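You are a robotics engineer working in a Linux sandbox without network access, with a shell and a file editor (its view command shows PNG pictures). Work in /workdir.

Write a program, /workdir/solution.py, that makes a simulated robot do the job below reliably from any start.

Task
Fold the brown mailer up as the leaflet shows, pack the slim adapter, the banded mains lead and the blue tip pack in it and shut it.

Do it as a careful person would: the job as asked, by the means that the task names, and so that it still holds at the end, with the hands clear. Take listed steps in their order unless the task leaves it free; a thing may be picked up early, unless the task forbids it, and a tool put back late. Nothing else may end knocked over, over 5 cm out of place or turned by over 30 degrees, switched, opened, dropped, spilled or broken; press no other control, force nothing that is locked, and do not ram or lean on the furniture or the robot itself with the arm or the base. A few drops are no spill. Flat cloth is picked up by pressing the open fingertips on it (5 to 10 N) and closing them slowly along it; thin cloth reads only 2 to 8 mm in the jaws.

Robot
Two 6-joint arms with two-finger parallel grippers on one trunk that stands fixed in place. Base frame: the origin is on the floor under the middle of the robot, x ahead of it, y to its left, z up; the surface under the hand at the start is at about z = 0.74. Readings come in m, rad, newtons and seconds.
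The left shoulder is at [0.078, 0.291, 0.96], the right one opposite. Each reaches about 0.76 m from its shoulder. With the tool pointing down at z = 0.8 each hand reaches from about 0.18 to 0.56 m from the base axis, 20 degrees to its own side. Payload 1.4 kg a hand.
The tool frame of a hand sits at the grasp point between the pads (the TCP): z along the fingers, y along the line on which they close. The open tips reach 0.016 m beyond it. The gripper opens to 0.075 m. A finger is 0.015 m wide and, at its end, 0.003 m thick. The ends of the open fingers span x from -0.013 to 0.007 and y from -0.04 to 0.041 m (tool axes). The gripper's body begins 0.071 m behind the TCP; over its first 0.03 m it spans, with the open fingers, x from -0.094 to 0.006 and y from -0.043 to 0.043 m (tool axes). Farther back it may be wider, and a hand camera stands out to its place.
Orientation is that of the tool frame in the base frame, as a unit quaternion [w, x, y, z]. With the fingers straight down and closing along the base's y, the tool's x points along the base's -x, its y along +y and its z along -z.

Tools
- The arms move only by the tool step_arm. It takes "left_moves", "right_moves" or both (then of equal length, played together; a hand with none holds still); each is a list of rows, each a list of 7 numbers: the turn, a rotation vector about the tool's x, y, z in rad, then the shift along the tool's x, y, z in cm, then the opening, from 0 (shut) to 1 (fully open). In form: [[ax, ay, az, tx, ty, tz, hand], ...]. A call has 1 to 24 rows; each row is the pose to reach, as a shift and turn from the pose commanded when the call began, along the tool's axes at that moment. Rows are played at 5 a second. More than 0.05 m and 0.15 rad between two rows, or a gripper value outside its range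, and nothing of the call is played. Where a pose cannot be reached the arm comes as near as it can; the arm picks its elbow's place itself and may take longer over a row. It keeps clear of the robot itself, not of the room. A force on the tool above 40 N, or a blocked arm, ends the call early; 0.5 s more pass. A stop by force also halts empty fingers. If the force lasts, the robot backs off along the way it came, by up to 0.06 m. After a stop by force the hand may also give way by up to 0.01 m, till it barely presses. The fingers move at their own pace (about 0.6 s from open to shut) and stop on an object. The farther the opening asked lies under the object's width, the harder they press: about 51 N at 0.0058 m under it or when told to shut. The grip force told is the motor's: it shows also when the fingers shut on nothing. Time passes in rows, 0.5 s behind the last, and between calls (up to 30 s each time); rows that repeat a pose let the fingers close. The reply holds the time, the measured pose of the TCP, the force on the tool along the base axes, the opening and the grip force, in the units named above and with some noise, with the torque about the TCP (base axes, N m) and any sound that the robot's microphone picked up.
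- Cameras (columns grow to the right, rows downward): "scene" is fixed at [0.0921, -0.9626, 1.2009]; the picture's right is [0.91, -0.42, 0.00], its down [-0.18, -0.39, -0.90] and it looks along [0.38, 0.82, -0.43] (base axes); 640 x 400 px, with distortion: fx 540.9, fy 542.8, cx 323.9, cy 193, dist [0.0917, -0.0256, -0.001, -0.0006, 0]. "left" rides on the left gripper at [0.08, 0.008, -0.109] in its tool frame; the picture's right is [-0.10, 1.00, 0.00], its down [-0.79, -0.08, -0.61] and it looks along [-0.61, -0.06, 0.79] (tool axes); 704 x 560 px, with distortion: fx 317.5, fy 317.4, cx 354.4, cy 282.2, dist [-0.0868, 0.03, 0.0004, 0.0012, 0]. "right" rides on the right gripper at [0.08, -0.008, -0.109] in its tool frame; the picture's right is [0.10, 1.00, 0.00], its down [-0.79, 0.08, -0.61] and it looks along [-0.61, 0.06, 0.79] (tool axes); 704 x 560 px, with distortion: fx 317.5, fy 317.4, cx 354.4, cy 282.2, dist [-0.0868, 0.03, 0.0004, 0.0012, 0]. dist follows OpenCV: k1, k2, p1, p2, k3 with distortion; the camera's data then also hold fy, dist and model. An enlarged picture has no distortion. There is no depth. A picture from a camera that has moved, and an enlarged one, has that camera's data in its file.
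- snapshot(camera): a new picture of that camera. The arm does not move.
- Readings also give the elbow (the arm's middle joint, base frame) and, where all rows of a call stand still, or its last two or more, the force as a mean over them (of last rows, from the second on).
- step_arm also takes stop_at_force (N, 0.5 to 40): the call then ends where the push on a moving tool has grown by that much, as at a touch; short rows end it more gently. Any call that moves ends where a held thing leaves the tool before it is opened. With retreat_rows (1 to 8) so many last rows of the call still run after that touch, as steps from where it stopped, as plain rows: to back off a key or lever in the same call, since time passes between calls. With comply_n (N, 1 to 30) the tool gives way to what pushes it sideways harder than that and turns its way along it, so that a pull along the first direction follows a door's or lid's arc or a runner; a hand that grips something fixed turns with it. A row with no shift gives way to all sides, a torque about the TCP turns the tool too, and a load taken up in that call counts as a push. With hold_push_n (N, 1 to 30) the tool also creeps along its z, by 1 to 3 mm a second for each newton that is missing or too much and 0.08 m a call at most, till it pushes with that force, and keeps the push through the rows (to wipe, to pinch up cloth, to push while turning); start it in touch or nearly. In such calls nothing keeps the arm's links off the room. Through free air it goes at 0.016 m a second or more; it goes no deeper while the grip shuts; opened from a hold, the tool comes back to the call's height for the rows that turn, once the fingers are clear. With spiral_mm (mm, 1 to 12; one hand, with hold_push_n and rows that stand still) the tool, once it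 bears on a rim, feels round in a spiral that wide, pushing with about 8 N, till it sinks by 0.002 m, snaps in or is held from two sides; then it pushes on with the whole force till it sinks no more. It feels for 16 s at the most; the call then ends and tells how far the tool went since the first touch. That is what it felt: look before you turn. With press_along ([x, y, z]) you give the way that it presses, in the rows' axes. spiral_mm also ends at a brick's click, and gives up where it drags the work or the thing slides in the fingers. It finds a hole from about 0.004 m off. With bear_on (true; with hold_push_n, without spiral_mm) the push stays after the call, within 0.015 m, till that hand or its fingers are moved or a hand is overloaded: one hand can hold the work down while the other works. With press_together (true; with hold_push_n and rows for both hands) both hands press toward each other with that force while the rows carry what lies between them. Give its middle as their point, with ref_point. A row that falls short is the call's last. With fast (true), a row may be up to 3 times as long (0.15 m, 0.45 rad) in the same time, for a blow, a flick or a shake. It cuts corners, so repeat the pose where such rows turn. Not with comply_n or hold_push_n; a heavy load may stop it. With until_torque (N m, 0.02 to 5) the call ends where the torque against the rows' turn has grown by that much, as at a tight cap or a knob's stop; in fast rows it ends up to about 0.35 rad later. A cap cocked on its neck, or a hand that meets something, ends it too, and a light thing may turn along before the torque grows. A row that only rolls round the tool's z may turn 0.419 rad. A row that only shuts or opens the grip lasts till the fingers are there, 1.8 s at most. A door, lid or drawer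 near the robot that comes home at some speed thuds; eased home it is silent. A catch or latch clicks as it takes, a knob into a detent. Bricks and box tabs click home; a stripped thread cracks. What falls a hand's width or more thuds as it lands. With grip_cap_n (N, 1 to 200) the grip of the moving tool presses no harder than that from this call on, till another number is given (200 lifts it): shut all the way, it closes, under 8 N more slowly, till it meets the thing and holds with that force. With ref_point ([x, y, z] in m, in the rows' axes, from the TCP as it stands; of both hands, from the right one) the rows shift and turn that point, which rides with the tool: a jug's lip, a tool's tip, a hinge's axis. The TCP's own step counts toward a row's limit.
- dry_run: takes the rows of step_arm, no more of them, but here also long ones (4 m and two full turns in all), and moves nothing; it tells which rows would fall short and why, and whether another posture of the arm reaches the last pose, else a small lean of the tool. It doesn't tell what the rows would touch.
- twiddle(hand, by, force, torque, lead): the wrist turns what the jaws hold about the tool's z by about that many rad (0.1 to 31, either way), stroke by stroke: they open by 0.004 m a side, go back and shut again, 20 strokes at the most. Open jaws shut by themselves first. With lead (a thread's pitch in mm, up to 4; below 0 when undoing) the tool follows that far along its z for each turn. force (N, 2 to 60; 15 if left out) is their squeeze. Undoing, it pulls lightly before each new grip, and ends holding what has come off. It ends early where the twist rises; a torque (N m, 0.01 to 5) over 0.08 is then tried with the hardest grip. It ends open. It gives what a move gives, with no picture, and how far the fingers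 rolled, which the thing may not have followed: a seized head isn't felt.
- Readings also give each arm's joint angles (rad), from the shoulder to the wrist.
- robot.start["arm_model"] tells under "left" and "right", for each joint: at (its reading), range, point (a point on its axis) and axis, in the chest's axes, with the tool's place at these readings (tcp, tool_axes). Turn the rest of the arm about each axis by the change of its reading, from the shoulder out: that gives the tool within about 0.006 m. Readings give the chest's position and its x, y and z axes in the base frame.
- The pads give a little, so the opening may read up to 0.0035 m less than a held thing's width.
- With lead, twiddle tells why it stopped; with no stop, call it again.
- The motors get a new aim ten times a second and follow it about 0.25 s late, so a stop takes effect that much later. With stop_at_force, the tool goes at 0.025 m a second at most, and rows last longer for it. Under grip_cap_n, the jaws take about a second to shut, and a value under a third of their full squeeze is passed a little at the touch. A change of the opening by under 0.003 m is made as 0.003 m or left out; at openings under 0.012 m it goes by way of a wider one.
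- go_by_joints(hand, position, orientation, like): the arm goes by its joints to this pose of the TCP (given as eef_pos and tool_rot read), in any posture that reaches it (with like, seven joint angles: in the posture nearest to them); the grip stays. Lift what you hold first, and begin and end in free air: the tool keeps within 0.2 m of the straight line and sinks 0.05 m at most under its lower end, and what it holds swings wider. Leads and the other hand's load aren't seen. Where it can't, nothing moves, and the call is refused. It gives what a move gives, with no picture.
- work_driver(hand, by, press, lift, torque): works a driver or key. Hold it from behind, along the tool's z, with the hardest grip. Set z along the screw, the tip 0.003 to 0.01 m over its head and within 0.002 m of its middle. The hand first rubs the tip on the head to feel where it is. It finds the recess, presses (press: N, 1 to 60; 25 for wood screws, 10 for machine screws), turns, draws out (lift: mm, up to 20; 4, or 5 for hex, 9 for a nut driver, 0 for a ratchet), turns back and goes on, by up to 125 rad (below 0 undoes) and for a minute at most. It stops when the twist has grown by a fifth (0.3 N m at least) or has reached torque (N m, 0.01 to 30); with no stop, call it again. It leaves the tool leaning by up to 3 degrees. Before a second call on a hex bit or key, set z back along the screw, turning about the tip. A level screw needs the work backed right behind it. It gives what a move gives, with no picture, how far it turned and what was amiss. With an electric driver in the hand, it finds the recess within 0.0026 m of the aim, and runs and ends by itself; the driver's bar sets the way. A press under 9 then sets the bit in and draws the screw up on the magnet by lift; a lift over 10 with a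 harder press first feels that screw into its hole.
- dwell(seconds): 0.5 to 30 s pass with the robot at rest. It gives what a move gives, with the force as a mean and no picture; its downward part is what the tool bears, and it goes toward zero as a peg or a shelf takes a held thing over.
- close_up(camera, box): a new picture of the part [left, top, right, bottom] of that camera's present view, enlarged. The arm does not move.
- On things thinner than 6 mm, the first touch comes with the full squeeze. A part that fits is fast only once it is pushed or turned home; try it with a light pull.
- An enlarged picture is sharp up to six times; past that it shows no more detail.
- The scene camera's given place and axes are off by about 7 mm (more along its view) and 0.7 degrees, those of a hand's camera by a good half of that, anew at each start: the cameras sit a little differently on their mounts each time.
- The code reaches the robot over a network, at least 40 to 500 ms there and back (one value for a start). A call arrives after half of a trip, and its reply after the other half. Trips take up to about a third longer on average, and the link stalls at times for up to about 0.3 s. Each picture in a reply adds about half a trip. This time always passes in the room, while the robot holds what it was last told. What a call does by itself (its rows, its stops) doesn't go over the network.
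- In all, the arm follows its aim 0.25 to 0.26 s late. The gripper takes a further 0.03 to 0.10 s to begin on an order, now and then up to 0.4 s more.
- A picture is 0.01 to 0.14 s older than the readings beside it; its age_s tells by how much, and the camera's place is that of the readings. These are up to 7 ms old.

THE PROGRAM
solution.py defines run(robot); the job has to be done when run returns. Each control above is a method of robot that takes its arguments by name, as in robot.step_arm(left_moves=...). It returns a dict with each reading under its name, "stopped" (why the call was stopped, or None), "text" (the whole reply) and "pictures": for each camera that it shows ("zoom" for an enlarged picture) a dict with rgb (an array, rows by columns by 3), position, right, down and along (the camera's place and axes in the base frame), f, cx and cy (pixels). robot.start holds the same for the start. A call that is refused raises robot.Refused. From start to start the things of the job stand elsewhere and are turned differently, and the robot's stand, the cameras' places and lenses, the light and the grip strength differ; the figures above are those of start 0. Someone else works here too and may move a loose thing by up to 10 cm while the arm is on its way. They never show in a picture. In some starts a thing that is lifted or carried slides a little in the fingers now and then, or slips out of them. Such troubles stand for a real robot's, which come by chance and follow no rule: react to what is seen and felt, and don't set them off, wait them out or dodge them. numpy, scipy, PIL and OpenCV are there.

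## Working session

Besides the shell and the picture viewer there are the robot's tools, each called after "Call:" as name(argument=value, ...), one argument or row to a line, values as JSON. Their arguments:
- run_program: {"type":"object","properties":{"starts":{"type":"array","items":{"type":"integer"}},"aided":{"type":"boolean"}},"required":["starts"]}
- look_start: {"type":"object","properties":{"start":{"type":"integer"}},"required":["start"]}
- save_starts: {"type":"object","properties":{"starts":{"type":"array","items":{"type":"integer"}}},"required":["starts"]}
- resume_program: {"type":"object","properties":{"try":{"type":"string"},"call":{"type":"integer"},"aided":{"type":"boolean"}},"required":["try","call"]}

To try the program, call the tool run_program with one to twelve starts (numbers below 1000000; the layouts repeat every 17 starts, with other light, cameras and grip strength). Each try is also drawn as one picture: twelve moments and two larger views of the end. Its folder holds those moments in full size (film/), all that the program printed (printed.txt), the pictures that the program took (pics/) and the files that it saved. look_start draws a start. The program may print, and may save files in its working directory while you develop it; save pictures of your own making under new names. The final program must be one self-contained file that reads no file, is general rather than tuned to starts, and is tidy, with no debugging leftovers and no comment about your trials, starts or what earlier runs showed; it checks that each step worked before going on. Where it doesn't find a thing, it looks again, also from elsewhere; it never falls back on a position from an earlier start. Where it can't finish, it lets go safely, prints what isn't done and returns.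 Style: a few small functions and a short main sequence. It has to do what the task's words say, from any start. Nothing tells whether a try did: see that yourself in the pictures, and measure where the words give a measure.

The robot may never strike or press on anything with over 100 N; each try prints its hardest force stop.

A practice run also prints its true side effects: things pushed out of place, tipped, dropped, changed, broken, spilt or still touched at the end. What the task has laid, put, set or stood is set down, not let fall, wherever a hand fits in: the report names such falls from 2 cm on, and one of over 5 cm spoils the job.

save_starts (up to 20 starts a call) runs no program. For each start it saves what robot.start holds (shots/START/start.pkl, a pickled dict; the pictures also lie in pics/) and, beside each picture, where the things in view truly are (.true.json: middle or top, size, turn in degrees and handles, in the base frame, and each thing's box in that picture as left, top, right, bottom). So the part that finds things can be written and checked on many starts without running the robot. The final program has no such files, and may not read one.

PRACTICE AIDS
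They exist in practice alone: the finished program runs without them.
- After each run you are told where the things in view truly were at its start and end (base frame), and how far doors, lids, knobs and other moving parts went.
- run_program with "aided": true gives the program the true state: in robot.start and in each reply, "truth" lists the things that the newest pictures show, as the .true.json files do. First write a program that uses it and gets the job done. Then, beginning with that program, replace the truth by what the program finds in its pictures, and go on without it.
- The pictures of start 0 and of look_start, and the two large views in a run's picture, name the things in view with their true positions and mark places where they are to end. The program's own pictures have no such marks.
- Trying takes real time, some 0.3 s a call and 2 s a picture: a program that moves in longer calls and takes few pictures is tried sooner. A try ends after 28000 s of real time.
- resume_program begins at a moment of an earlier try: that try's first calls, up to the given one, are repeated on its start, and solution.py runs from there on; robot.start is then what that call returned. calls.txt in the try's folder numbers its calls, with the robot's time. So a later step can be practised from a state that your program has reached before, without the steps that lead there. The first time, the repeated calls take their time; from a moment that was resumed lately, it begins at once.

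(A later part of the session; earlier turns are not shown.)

View /workdir/pics/b.png

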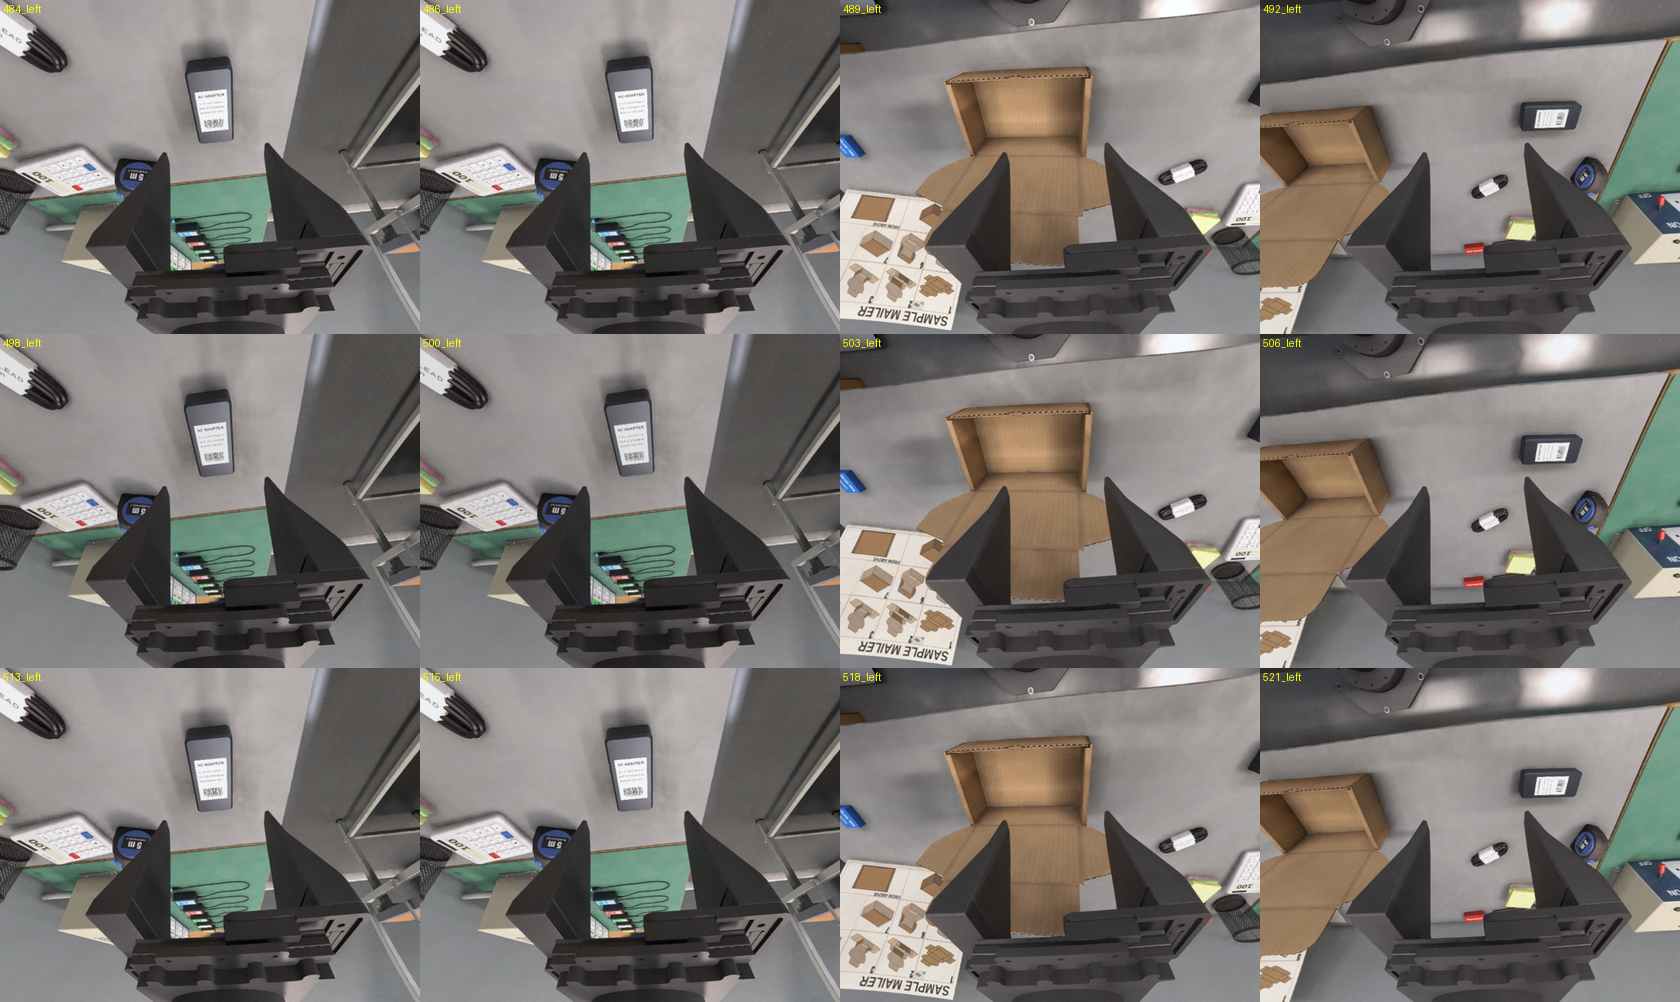

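View /workdir/pics/a.png

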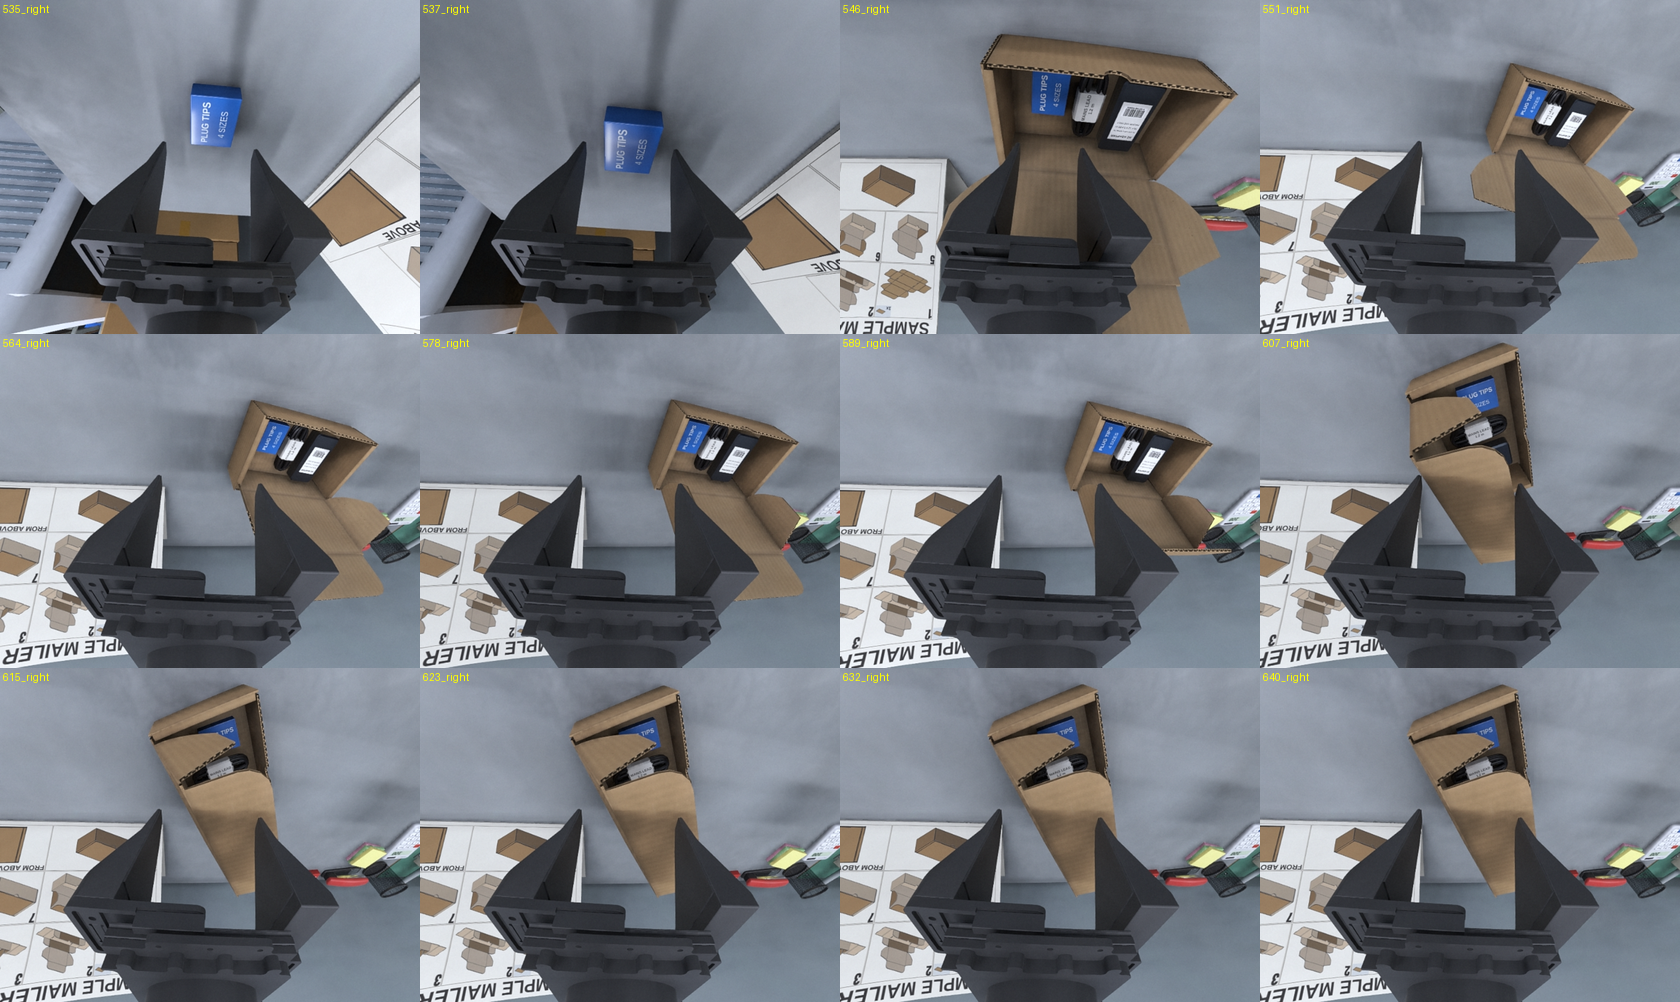

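```bash
cd /workdir && cat src/e_things.py && cat dev/t71.py && cat dev/t72.py
```

```text
# ---------------------------------------------------------------- finding the things and free room

Thing = namedtuple('Thing', 'name size bevel patch berth')   # patch: its white part; berth: its place in the mailer
ADAPTER = Thing('slim adapter', (104, 48, 26), 3, (56, 35), (-46, 2))
LEAD = Thing('banded mains lead', (100, 32, 18), 13, (42, 32), (5, 2))
PACK = Thing('blue tip pack', (55, 40, 18), 0, (0, 0), (50, -15))
THINGS = ADAPTER, LEAD, PACK


def against_table(picture):
    """A picture's brightness and warmth as compared with those of the bare table."""
    clear, grey, warm = (picture.from_above(image, 0, np.arange(260, 600, 8.), np.arange(-500, 560, 8.))
                         for image in (picture.clear, picture.grey, picture.warm))
    plain = (clear > .9) & (np.abs(warm + .02) < .09) & (grey > 80)
    if not plain.any():
        return picture.grey / 150, picture.warm
    return picture.grey / np.median(grey[plain]), picture.warm - np.median(warm[plain])


def bare_table(pictures):
    """The map's cells that most pictures show as bare table."""
    votes = 0
    for p in pictures:
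        light, warm = against_table(p)
        plain = (np.abs(warm) < .07) & (np.abs(p.green) < .05) & (light > .55) & (light < 1.27)
        votes += p.from_above((2 * plain - 1) * p.clear, 0)
    return votes > 0


def thing_evidence(picture, thing):
    """Two images, between -1 and 1: of the thing's own colour and of white."""
    light, warm = against_table(picture)
    if thing is not PACK:
        body = np.minimum((.54 - light - 7 * np.clip(warm + .025, -.06, 0)) / .08, (.22 - np.abs(warm + .1)) / .03)
        body = np.maximum(body, (.2 - light) / .04)
    else:
        body = np.maximum((-warm * np.maximum(light, .7) - .16) / .06, -1. * (light < 1.25))
    white = np.minimum((light - 1.1) / .1, (.1 - warm) / .03)
    return [(np.clip(image, -1, 1) * picture.clear).astype(np.float32) for image in (body, white)]


def thing_stencil(thing, step):
    """What those two images, seen from above, should show round the thing's middle; a perfect match scores 1."""
    half = int(thing.size[0] / step)
    along, across = np.abs(np.mgrid[-half:half + 1, -half:half + 1]) * 2 * step

    def within(length, width, *_):
        return np.clip((length - along) / step / 2 + .5, 0, 1) * np.clip((width - across) / step / 2 + .5, 0, 1)

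    body, patch = within(*thing.size), within(*thing.patch) * any(thing.patch)
    dark, belt = body - patch, within(*np.add(thing.size, 36)) - body
    belt /= belt.sum()
    stencil = np.dstack([dark / dark.sum() - belt, patch / dark.sum() - belt * patch.max() / 2])
    return cv2.GaussianBlur((stencil / np.abs(stencil).sum()).astype(np.float32), (0, 0), 2.5 / step)


def cover(pose, corners):
    """The map's cells under a polygon."""
    cells = (carry(pose, np.pad(corners, ((0, 0), (0, 1))))[:, :2] - (MAP_X[0], MAP_Y[0])) / CELL
    empty = np.zeros((len(MAP_X), len(MAP_Y)), np.uint8)
    return cv2.fillPoly(empty, [np.round(cells[:, ::-1]).astype(np.int32)], 1) > 0


def oblong(length, width):
    return np.array([(1, 1), (-1, 1), (-1, -1), (1, -1)]) * (length, width) / 2


def footprint(thing, margin):
    return oblong(*np.add(thing.size[:2], 2 * margin))


def guess_thing(cell, pictures, thing):
    """The pose on the map that looks most like the thing."""
    evidence, seen = 0, 0
    for p in pictures:
        body, white = thing_evidence(p, thing)
        evidence += np.dstack([p.from_above(body, thing.size[2] / 2), p.from_above(white, thing.size[2])])
        seen += p.from_above(p.clear, thing.size[2] / 2)
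    evidence /= np.maximum(seen, 1)[..., None]
    for other, place in cell.places.items():
        if {thing, other} == {ADAPTER, LEAD}:
            evidence[cover(place, footprint(other, 4))] = -1
    return best_match(evidence, thing_stencil(thing, CELL), range(0, 180, 6))[1]


def in_sight(picture, place):
    """1 where a picture can show what lies at this place: in the mailer, that is through its opening."""
    mailer = picture.hand.cell.mailer
    if not mailer.holds(place):
        return picture.clear
    opening = carry(mailer.pose, np.c_[oblong(190, 124), np.full(4, WALL)])
    pixels = picture.project(opening, picture.camera()).astype(np.int32)
    return picture.clear * cv2.fillConvexPoly(np.zeros_like(picture.clear), pixels, 1)


def fit_thing(pictures, thing, guess, contrast=.2):
    """The pose near the guess at which the thing's shape fits the pictures; None if they don't show it there."""
    cameras, clears = [p.camera() for p in pictures], [in_sight(p, guess) for p in pictures]
    bodies = [thing_evidence(p, thing)[0] * clear for p, clear in zip(pictures, clears)]
    shape = np.vstack([oblong(*thing.size[:2] - thing.bevel * cut) for cut in 2 * np.eye(2)])
    belt, top = footprint(thing, 12), thing.size[2]
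    boxed = pictures[0].hand.cell.mailer.holds(guess)      # in the mailer its sides mirror the card
    patch = oblong(*thing.patch), (top / 2, top) if thing is LEAD else (top,)

    def under(images, pose, corners, heights=(.8 * top * boxed, top)):
        block = carry(pose, [(x, y, z) for x, y in corners for z in heights])
        return sum(sum_within(image, [p.project(block, camera)]) for p, camera, image in zip(pictures, cameras, images))

    def moved(x):
        return guess @ frame((*x[:2], 0), turn(Z, x[2]))

    def likeness(x):
        return under(bodies, moved(x), shape) - 1.5 * under(bodies, moved(x), *patch)

    pose = moved(climb(likeness, np.zeros(3), np.array([8, 8, 8]), 4))
    white, inside, around = (np.array([under(images, pose, *part) for images in (bodies, clears)])
                             for part in (patch, [shape], [belt]))
    white, inside, around = (dark / (seen + 50) for dark, seen in (white, inside - white, around - inside))
    stands_out = inside > .2 - .4 * boxed and inside - around > contrast
    return pose if stands_out and (white < inside - .5 or thing is PACK) else None


def find_thing(cell, pictures, thing):
    return fit_thing(pictures, thing, guess_thing(cell, pictures, thing), contrast=1)


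def agree(a, b, shift, degrees):
    """Whether two poses on the table are alike, but for a half turn."""
    step = inv(a) @ b
    return norm(step[:2, 3]) < shift and abs((heading(step) + 90) % 180 - 90) < degrees
exec(open('off.py').read())
import json
from PIL import Image
c,L=load('147_start68')
last={e['hand']:e for e in L}
P='/workdir/runs/146_start68/pics/'
def upic(n,h):
    s=json.load(open(f'{P}{n:03d}_{h}.json')); s['rgb']=np.array(Image.open(f'{P}{n:03d}_{h}.png').convert('RGB'))
    e=dict(last[h],shot=s,width=75.); hand=getattr(c,h)
    cam=frame(1000*np.array(s['position']),Rotation.from_matrix(np.array([s['right'],s['down'],s['along']]).T).as_matrix())
    q=joints_for(hand.side,cam@inv(e['mount'])); e['q']=q-FLEX*gravity_load(hand.side,q)
    return pic(c,e)
pose=on_table(372,40,-90); A=dict.fromkeys(PANELS,0.)
sides=lambda s:{f'{s} outer wall':90,f'{s} wall top':81,f'{s} inner wall':98,'back':90}
for n,ex in (160,{'right inner wall':15,'left inner wall':15,'right back ear':15,'left back ear':15,'front':11}),(207,{'front':86,'left front ear':-36,'right front ear':-36}),(229,{'right front ear':87}),(250,{'left front ear':87,'front':80}),(262,{'front':87}),(278,{'right back ear':15}),(302,{'right back ear':90}),(323,{'left back ear':90}),(378,sides('right')),(424,sides('left')),(439,{'front':88}),(503,{'front':88}),(517,{'left wing':57,'right wing':57}),(530,{'left wing':94,'right wing':94}),(542,{'tuck':59}):
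    pose,A=fit_mailer([upic(n-1,'left'),upic(n,'right')],pose,A,ex); print(n,xyyaw(pose).round(),{k:round(A[k]) for k in ex})
exec(open('off.py').read())
c,L=load('148_start42')
ims=[]
for e in L:
    if e['call']<30 or e['call']>48: continue
    p=pic(c,e); g=c.places[LEAD]; cam=p.camera()
    r=fit_thing([p],LEAD,g); r0=fit_thing([p],LEAD,g,contrast=-9); f=find_thing(c,[p],LEAD)
    print(e['call'],xyyaw(g),*(None if x is None else xyyaw(x) for x in (r,r0,f)))
    im=p.shot['rgb'].copy()
    for T,col in (g,(255,0,0)),(r0,(0,255,0)):
        if T is not None:
            px=p.project(carry(T,np.c_[footprint(LEAD,0),np.full(4,12)]),cam); cv2.polylines(im,[px.astype(np.int32)],True,col,1)
    ims.append(im[:430])
    if len(ims)<3: b=thing_evidence(p,LEAD)[0]*p.clear; ims.append(np.repeat((127+127*b).astype(np.uint8)[:430,:,None],3,2))
grid(ims[:6],2,704)
```

```bash
cd /workdir && cat src/g_pack.py src/i_lid.py src/z_cell.py
```

```text
# ---------------------------------------------------------------- carrying things

Grasp = namedtuple('Grasp', 'hand thing way_round along lean tilt')
CARRY_HEIGHT = 105


def packing_grasp(hand, thing, way_round=0):
    """The grasp that fits in the mailer: across the thing's near end, leaning toward the lid."""
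    return Grasp(hand, thing, way_round, -25 * (thing.size[0] > OPEN), 15, 0)


def awkwardness(grasp):
    change = np.subtract(grasp[3:], packing_grasp(*grasp[:2])[3:])
    return np.abs(change) @ (.3, 1, 3) + grasp.way_round % 180 / 5


def span(grasp):
    return grasp.thing.size[0 if grasp.way_round % 180 else 1]


def holding(grasp, place, height=0):
    """The pose that holds a thing this high over a place whose x runs along the thing."""
    hand, thing, way_round, along, lean, tilt = grasp
    return hand.at(0, along, thing.size[2] / 2 - 3 + abs(tilt) / 4 + height, turn(Y, tilt) @ aim(-90, 0, lean),
                   within=place @ frame(rotation=turn(Z, way_round - 90)))


def lid_gap(pose, mailer):
    """How far a hand stays beside or in front of the lid of a mailer that stands here."""
    x, y, _ = carry(inv(mailer) @ pose, BULK).T
    return max(np.abs(x).min() - 160, 50 - y.max())


def ease(grasp, place, mailer=None):
    """The room that a grasp leaves to the arm's limits and, if there is one, to the standing mailer."""
    poses = [holding(grasp, place, height) for height in (0, CARRY_HEIGHT)]
    return min(*map(grasp.hand.slack, poses), 1 if mailer is None else lid_gap(poses[0], mailer) / 150)


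def hand_for(cell, place):
    return cell.left if place[1, 3] > cell.station[1, 3] else cell.right


def choose_grasp(cell, thing):
    """The plainest grasp that reaches the thing with some room to spare."""
    place, long, mailer = cell.places[thing], thing.size[0] > OPEN, cell.mailer
    kinds = product(range(0, 360, 180 if long else 90), (-25, 0, 25) if long else (0,), range(-15, 46, 10),
                    (0, 8, -8, 15, -15))
    grasps = [Grasp(hand_for(cell, place), thing, *kind) for kind in kinds]
    eases = {grasp: ease(grasp, place, mailer.pose if mailer.stands() else None) for grasp in grasps}
    enough = .04 if mailer.stands() else .15
    best = max(eases, key=lambda grasp: 75 * min(eases[grasp] / enough, 1) + eases[grasp] - awkwardness(grasp))
    if eases[best] < .02:
        raise Trouble(f'the {thing.name} is out of reach')
    return best


def holds(grasp):
    return abs(grasp.hand.width - span(grasp)) < 5


def note(cell, thing, place):
    """Remember where a thing was seen, or forget its place if it was not."""
    cell.places.pop(thing, None)
    if place is not None:
        cell.places[thing] = place


def close_in(grasp):
    """Come down on a thing, watching it on the way, and grip it. False if it is not where it was thought to be."""
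    hand, thing, cell = grasp.hand, grasp.thing, grasp.hand.cell
    for height, pace, slip in (CARRY_HEIGHT, BRISK, 25), (45, 20, 10), (12, 10, 8):
        place = cell.places[thing]
        hand.go(holding(grasp, place, height), grip=min(OPEN, span(grasp) + 28), push=0, pace=pace,
                hold=2 + 2 * cell.attempt)
        seen = fit_thing([snapshot(hand)], thing, place)
        if seen is None or not agree(seen, place, slip, slip):
            hand.go(holding(grasp, place, CARRY_HEIGHT), pace=BRISK)
            note(cell, thing, find_thing(cell, [snapshot(hand)], thing))
            return False
        if height > thing.size[2]:
            cell.places[thing] = seen
    hand.go(frame((hand.goal() - hand.pose())[2, 3] * Z) @ holding(grasp, place), pace=5)
    hand.go(grip=0, squeeze=30, hold=6)
    if not holds(grasp):
        hand.go(grip=OPEN, hold=3)
        hand.go(holding(grasp, place, CARRY_HEIGHT))
    return holds(grasp)


def locate(cell, thing):
    """Where the thing lies; it is looked for if that is not known."""
    if thing not in cell.places:
        rest(*cell.hands)
        find_things(cell, tour(cell, WIDE_VIEWS[:2], STATIONS[0]), [thing])
        rest(*cell.hands)
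    return cell.places[thing]


def gate(hand):
    """The way for a hand that passes to or from the standing mailer: beside it, in front of its lid."""
    return [hand.at(290, -45, CARRY_HEIGHT + 20, aim(-90, 0, 20))] if hand.cell.mailer.stands() else []


def pick(grasp):
    """Lift a thing; whether that worked."""
    hand, thing, cell = grasp.hand, grasp.thing, grasp.hand.cell
    hand.go(*gate(hand), pace=BRISK, hold=0)
    if not close_in(grasp):
        return False
    cell.load = grasp, cell.places.pop(thing)
    hand.go(frame(30 * Z) @ hand.goal(), hold=0)
    return True


def set_down(grasp, place, *way):
    """Carry the held thing along a way, lower it to its place, let go and see where it lies."""
    hand, thing, cell = grasp.hand, grasp.thing, grasp.hand.cell
    hand.go(*way, holding(grasp, place, 60), pace=BRISK)
    if not holds(grasp):
        raise Trouble(f'the {thing.name} slipped')
    hand.go(holding(grasp, place, 15), holding(grasp, place, -1), pace=10)
    cell.load = None
    hand.go(grip=span(grasp) + 6, hold=3)
    hand.go(holding(grasp, place, 30), frame(-10 * X) @ holding(grasp, place, CARRY_HEIGHT))
    note(cell, thing, fit_thing([snapshot(hand)], thing, place))


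def put_back(grasp, place):
    """Draw a hand that was carrying straight up; if it still has the thing, set it down where it came from."""
    hand = grasp.hand
    hand.go(frame(max(0, CARRY_HEIGHT + 20 - hand.where()[2]) * Z) @ hand.goal(), *gate(hand))
    if holds(grasp):
        set_down(grasp, place, holding(grasp, place, CARRY_HEIGHT))
        hand.go(*gate(hand), pace=BRISK, hold=0)


def needed_room(cell):
    return cover(cell.station, ROOM) | (distance_to(under_blank(*way_of_blank(cell))) <= 10)


def packing_ease(hand, thing, place):
    return max(ease(packing_grasp(hand, thing, way_round), place, hand.cell.station) for way_round in (0, 180))


def parking_place(cell, grasp):
    """The spot beside the working room that is freest and that the hand reaches best, both now and later."""
    hand, thing = grasp[:2]
    others = [cover(place, footprint(other, 0)) for other, place in cell.places.items() if other is not thing]
    room = np.minimum(distance_to(np.any([cell.taken, *others], 0)) / 300, distance_to(needed_room(cell)) / 60)
    points = [(x * thing.size[0], y * thing.size[1], 0) for x, y in product((-.5, -.25, 0, .25, .5), (-.5, .5))]
    best, choice, lifted = .05, None, holding(grasp, cell.places[thing], CARRY_HEIGHT)
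    for x, y, yaw in product(range(230, 600, 16), range(150, 560, 16), range(0, 360, 30)):
        place = on_table(x, y * hand.side, yaw)
        cells = (carry(place, points)[:, :2] - (MAP_X[0], MAP_Y[0])) / CELL
        if (merit := ndimage.map_coordinates(room, cells.T, order=0).min()) > best:
            midway = between(lifted, holding(grasp, place, CARRY_HEIGHT), .5)
            if (merit := min(merit, ease(grasp, place), hand.slack(midway), packing_ease(hand, thing, place))) > best:
                best, choice = merit, place
    if choice is None:
        raise Trouble(f'there is no room for the {thing.name}')
    return choice


def park(cell, thing):
    """Set a thing down out of the way, where it is easy to take again."""
    grasp = choose_grasp(cell, thing)
    place = parking_place(cell, grasp)
    if pick(grasp):
        set_down(grasp, place, frame(40 * Z) @ grasp.hand.goal())
    grasp.hand.go(grasp.hand.at(230, -50, 170, aim(-90, 5, 10), within=cell.station), grip=OPEN, pace=BRISK, hold=0)


def well_placed(cell, thing):
    """Whether a thing is out of the way of the folding and can be packed from where it lies."""
    place = locate(cell, thing)
    in_the_way = (cover(place, footprint(thing, -6)) & needed_room(cell)).any()
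    return not in_the_way and packing_ease(hand_for(cell, place), thing, place) > .05


def pack(cell, thing):
    """Lay a thing in its place in the mailer, keeping in front of the standing lid."""
    grasp = choose_grasp(cell, thing)
    hand = grasp.hand
    berth = cell.mailer.pose @ frame((*thing.berth, CARD), turn(Z, 90 - grasp.way_round))
    rest(hand.other, shift=-90 * hand.side * Y)
    if awkwardness(grasp):
        park(cell, thing)
    elif pick(grasp):
        set_down(grasp, berth, frame(80 * Z) @ hand.goal(), *gate(hand),
                 frame(-15 * X) @ holding(grasp, berth, CARRY_HEIGHT))
        hand.go(hand.at(200, -50, 125, aim(-90, 0, 20)), pace=BRISK, hold=0)
        look(cell)


def packed(cell, thing):
    return cell.mailer.holds(locate(cell, thing))

# ---------------------------------------------------------------- the lid

def on_lid(panel, x, y, z=1.5, **angles):
    """Where a point of the flat blank lies when the back wall stands, with the lid's creases at these angles."""
    return carry(panel_poses({'back': 90, **angles})[panel], (x, y, z))


def bend_wings(*hands):
    """Take both wings and bend them in as far as the hands can."""
    def wing(hand, angle, x=125):
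        return astride(hand, 'right wing', x, 200 + .55 * (x - 125), 60, {'back': 90, 'right wing': angle})

    move(*(h.to(h.at(210, 0, 185, aim(0, 50, 10)), wing(h, 5, 185), grip=52) for h in hands), pace=BRISK, hold=0)
    move(*(h.to(wing(h, 5)) for h in hands), pace=12)
    move(*(h.to(grip=0) for h in hands), hold=3)
    feel_card(hands)
    move(*(h.to(*(wing(h, angle) for angle in (20, 35, 50, 65)), push=(0, 0, -2, 0, 0, -160)) for h in hands), hold=0)
    for hand in hands:
        hand.go(*(wing(hand, angle) for angle in (80, 96, 112)))
        hand.go(*(wing(hand, angle) for angle in (96, 80, 62)), push=0, pace=(20, 8), hold=0)
    move(*(h.to(grip=30) for h in hands), hold=2)
    move(*(h.to(wing(h, 62, 175), h.at(165, 15, 170, aim(-45, 55, 20))) for h in hands), pace=BRISK, hold=0)


def crease_wings(*hands):
    """Push both wings over onto the lid and pinch them there; they spring back square."""
    def jaws(x, ahead, grip, push=None, **how):
        move(*(h.to(h.at(x, 62.5 - ahead, 142.5, aim(0, 55, 0), grip / 2), grip=grip, push=push) for h in hands),
             ramp=True, **how)

    jaws(160, 33, 60, pace=BRISK, hold=0)
    jaws(122, 33, 55, pace=12)
    for x, ahead, grip, force in (100, 37, 52, 2), (85, 36, 44, 3.5), (66, 30, 35, 3), (64, 12, 16, 1):
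        jaws(x, ahead, grip, -force * X, pace=8, least=3)
    move(*(h.to(h.at(64, 61, 142.5, aim(0, 55, 0)), grip=0, push=0) for h in hands), squeeze=25, hold=4)
    feel_card(hands, 2)
    hands[0].cell.mailer.angles.update({f'{hand.name} wing': 94 for hand in hands})
    jaws(66, 36, 44, squeeze=200, least=3, hold=0)
    jaws(125, 40, 55, pace=15, hold=0)
    move(*(h.to(h.at(190, 0, 170, aim(-30, 40, 15))) for h in hands), pace=BRISK, hold=0)


def bend_tuck(hand):
    """Take the tuck from above, bend it forward as far as the wrist goes and push it on with the upper finger."""
    start = max(11, hand.cell.mailer.angles['tuck'])

    def tuck(angle, y=288, slant=25):
        return astride(hand, 'tuck', 0, y, slant, {'back': 90, 'tuck': angle})

    def upon(angle, lean, grip):
        return hand.at(*on_lid('tuck', 0, 294, 0, lid=2, tuck=angle), turn(X, lean) @ aim(0, 25, 0), -grip / 2)

    hand.go(hand.at(170, -40, 220, aim(-45, 15, 22)), hand.at(50, 10, 280, aim(0, 28, 22)), tuck(start, 330, 33),
            grip=OPEN, pace=BRISK, hold=0)
    hand.go(tuck(start), pace=12)
    hand.go(grip=0, hold=3)
    feel_card([hand])
    hand.go(*map(tuck, np.linspace(start, 86, 5)[1:]), push=(0, 0, -4, 120), pace=(20, 4.6))
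    for angle, lean, grip in (96, 84, 16), (116, 76, FINGER):
        hand.go(upon(angle, lean, grip), grip=grip, push=(0, 2, -7), ramp=True, pace=6, least=4)
    hand.go(tuck(72), tuck(58), push=0, hold=0)
    hand.go(tuck(58, 335), hand.at(190, -20, 230, aim(-10, 30, 30)), pace=BRISK, hold=0)


def raise_lid(hand):
    """Stand a half-shut lid up again, with slanting fingers under the edge of its tuck."""
    helper, tool, holder = hand.other, aim(0, 22, 40), aim(-90, 50, 10)
    start, bent = (hand.cell.mailer.angles[name] for name in ('lid', 'tuck'))
    aside = helper.at(150, -45, 120, holder)

    def under(lid, ahead=0):
        return hand.at(*on_lid('tuck', 0, 318, lid=lid, tuck=bent) + 20 * tool[:, 2] + (ahead - 8) * Y, tool)

    move(hand.to(hand.at(120, -90, 200, tool), frame((-20, 0, 30)) @ under(start, -14), grip=0),
         helper.to(aside, grip=0), pace=BRISK, hold=0)
    press(helper, 97, -40, holder, 12, WALL)
    hand.go(under(start, -14), under(start), *map(under, np.linspace(start, -25, 7)[1:]), pace=12)
    hand.go(under(10, -40), hand.at(150, -40, 230, tool), hold=0)
    lift(helper, 25)
    helper.go(aside, hold=0)


def ready_lid(hand):
    """Make ready to lower the lid once more. Its crease is limp by now, so the other hand props a wing."""
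    helper, cell = hand.other, hand.cell
    raise_lid(hand)
    look(cell, {'lid': 0, 'tuck': 50})
    if cell.mailer.angles['lid'] > 18:
        raise Trouble('the lid would not stand up again')
    bend_tuck(hand)
    look(cell, {'lid': 0, 'tuck': 65})
    helper.go(helper.at(160, -35, 150, aim(0, 55, 0)), grip=0, pace=BRISK, hold=0)
    helper.go(*(helper.at(x, y, 126, aim(0, 55, 0)) for x, y in ((78, -30), (78, -10))), pace=12, hold=0)


def on_edge(hand, lid, tuck, gap, off=0):
    """The pose and opening with one fingertip on the tuck and the other this far from the lid."""
    back = max(-4, lid - 28)
    grip = min(OPEN, polar(tuck, 42)[1] / polar(lid - back)[0] + gap)
    tip = on_lid('tuck', 0, 298, off, lid=lid, tuck=tuck) + turn(X, back) @ (5 * Z)
    return hand.at(*tip, turn(X, back) @ aim(0, 46, 0), grip / 2), grip


def lower_lid(hand):
    """Curl the tuck under, hold it so against the lid and swing it in behind the front wall."""
    if hand.cell.attempt:
        ready_lid(hand)
    start, bent = (hand.cell.mailer.angles[name] for name in ('lid', 'tuck'))

    def bear(pose, grip, ahead, down):
        hand.go(pose, grip=grip, push=(0, ahead, -down), ramp=True, pace=8)

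    def on_top(lid):
        return hand.at(*on_lid('lid', 0, 203, 0, lid=lid), aim(0, 30, 0), -FINGER)

    above, opening = on_edge(hand, start, bent, 15, -22)
    hand.go(hand.at(150, 20, 260, aim(0, 30, 20)), frame((20, -10, 20)) @ above, above,
            grip=opening, pace=BRISK, hold=0)
    hand.go(on_edge(hand, start, bent, 15, -5)[0], pace=10)
    for lid, tuck, gap, *force in ((9, 72, 13, 0, 1.2), (11, 92, 13, .7, 2.5), (9, 110, 10, 1, 3.5),
                                   (12, 117, 4, 0, 4.3)):
        bear(*on_edge(hand, max(lid, start), max(tuck, bent), gap), *force)
    if hand.cell.attempt:
        hand.other.go(*(hand.other.at(x, -25, z, aim(0, 55, 0)) for x, z in ((95, 126), (180, 160))), hold=0)
    for lid, *force in (26, 0, 4.3), (40, .4, 3.8), (55, .8, 3.3), (69, 1, 3.3):
        bear(*on_edge(hand, lid, 118, 4), *force)
    for lid in 76, 86:
        bear(on_top(lid), OPEN, -1, 5.5)
    hand.go(on_top(76), push=0, pace=6, hold=0)
    hand.go(frame(90 * Z) @ hand.goal(), hold=0)


def press_lid(hand):
    """Press the lid home."""
    tool = aim(0, 20, 10)
    hand.go(hand.at(25, -30, 135, tool), grip=0, pace=BRISK, hold=2)
    for y, z, force in (-34, 98, 2), (-38, 85, 3), (-40, 75, 4), (-40, 70, 6), (-40, 70, 12):
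        hand.go(hand.at(25, y, z, tool), push=-force * Z, pace=8)
    hand.go(push=-2 * Z, least=3)
    hand.go(hand.at(25, -40, 120, tool), push=0, pace=8)


# ---------------------------------------------------------------- the job

class Cell:
    """The robot with its two hands, and what is known of the mailer."""

    def __init__(self, robot):
        self.robot, self.reply, self.mailer = robot, robot.start, Mailer()
        self.left, self.right = Hand(self, 'left'), Hand(self, 'right')
        self.hands = self.left, self.right
        self.rounds = []          # sightings of the flat blank
        self.places = {}          # where each thing was last seen
        self.taken = None         # the map's cells that are not free table
        self.station = STATIONS[0]    # the pose at which the mailer is folded
        self.load = None          # the grasp of the thing that is being carried, and where it came from
        self.attempt = 0          # how often the present step has been tried before
        self.clicks = 0           # how many have been heard

    def call(self, control, **arguments):
        try:
            reply = getattr(self.robot, control)(**arguments)
        except self.robot.Refused as refusal:
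            raise Trouble(str(refusal))
        if 'left_eef_pos' in reply:
            self.reply = reply
            self.clicks += reply['text'].count('click')
        return reply


def let_go(cell):
    """Put back what is being carried; then ease off, loosen both grips and draw the hands away."""
    load, cell.load = cell.load, None
    if load:
        put_back(*load)
    move(*(h.to(push=0, relax=True) for h in cell.hands), least=2, hold=0)
    move(*(h.to(grip=min(OPEN, h.width + 20)) for h in cell.hands), hold=2)
    for hand in cell.hands:
        x, _, z = hand.where()
        if z < 170 or x < 130:
            backed = hand.goal() @ frame(-50 * Z)
            hand.go(backed, frame(max(25, 90 - z) * Z) @ backed, hold=0)
    rest(*cell.hands)


def attempt(cell, action, *arguments):
    """Do one action; if it runs into trouble, let go. Whether it ran through."""
    try:
        action(*arguments)
    except Trouble as trouble:
        print(f'{action.__name__}: {trouble}')
        let_go(cell)
        return False
    return True


def ensure(action, hands, creases, clicks=0):
    """Repeat a folding action until it is seen and heard to be done.

    `creases` gives their least and usual angles; an action without any goes by what it feels.
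    """
    cell = hands[0].cell
    clicks += cell.clicks
    creases = {name if name in PANELS else f'{hand.name} {name}': pair
               for hand in hands for name, pair in creases.items()}
    for cell.attempt in range(5):
        felt = attempt(cell, action, *hands)
        look(cell, {name: usual for name, (_, usual) in creases.items()})
        seen = all(cell.mailer.angles[name] >= least for name, (least, _) in creases.items())
        if (seen if creases else felt) and (cell.clicks >= clicks or cell.attempt > 1):
            return
    raise Trouble(f'the step "{action.__name__.replace("_", " ")}" would not work')


def see_to(cell, thing, action, done):
    """Repeat an action on a thing until it is seen to be done."""
    for cell.attempt in range(8):
        if done(cell, thing):
            return
        attempt(cell, action, cell, thing)
    raise Trouble(f'could not {action.__name__} the {thing.name}')


def fold_mailer(cell):
    left, right = [cell.left], [cell.right]
    survey(cell)
    square_blank(cell)
    rest(*cell.hands)
    for hand in right, left:
        ensure(prise_flap, hand, {'inner wall': (11, 15)})
        ensure(prise_back_ear, hand, {'back ear': (12, 15)})
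    ensure(prise_front, right, {'front': (7, 11)})
    ensure(raise_front, right, {'front': (77, 86), 'left front ear': (-90, -36), 'right front ear': (-90, -36)})
    for hand in right, left:
        ensure(fold_front_ear, hand, {'front ear': (78, 87)})
    ensure(right_front, right, {'front': (81, 87)})
    for hand in right, left:
        ensure(fold_back_ear, hand, {'back ear': (82, 90)})
    for hand in right, left:
        ensure(fold_side, hand, {'outer wall': (83, 90), 'wall top': (0, 81), 'inner wall': (0, 98), 'back': (75, 90),
                                 'floor': (-90, 0)}, clicks=2)
    for _ in range(2):
        if not agree(cell.mailer.pose, cell.station, 16, 4.5):
            ensure(square_box, cell.hands, {})
    ensure(seat_walls, cell.hands, {})


def pack_things(cell):
    for thing in THINGS:
        see_to(cell, thing, pack, packed)


def shut_mailer(cell):
    ensure(bend_wings, cell.hands, {'wing': (40, 57)})
    ensure(crease_wings, cell.hands, {})
    ensure(bend_tuck, [cell.right], {'tuck': (48, 59), 'lid': (-20, 2)})
    ensure(lower_lid, [cell.right], {'lid': (60, 88), 'tuck': (80, 98)})
    ensure(press_lid, [cell.right], {'lid': (86, 91), 'tuck': (80, 98)})


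def run(robot):
    cell = Cell(robot)
    to_do = {'folded': fold_mailer, 'packed': pack_things, 'shut': shut_mailer}
    try:
        for done, stage in list(to_do.items()):
            stage(cell)
            del to_do[done]
        print('The mailer is folded, packed and shut.')
    except Trouble as trouble:
        with suppress(Trouble):
            let_go(cell)
        print(f'Stopped because {trouble}. The mailer is not {", not ".join(to_do)}.')
```

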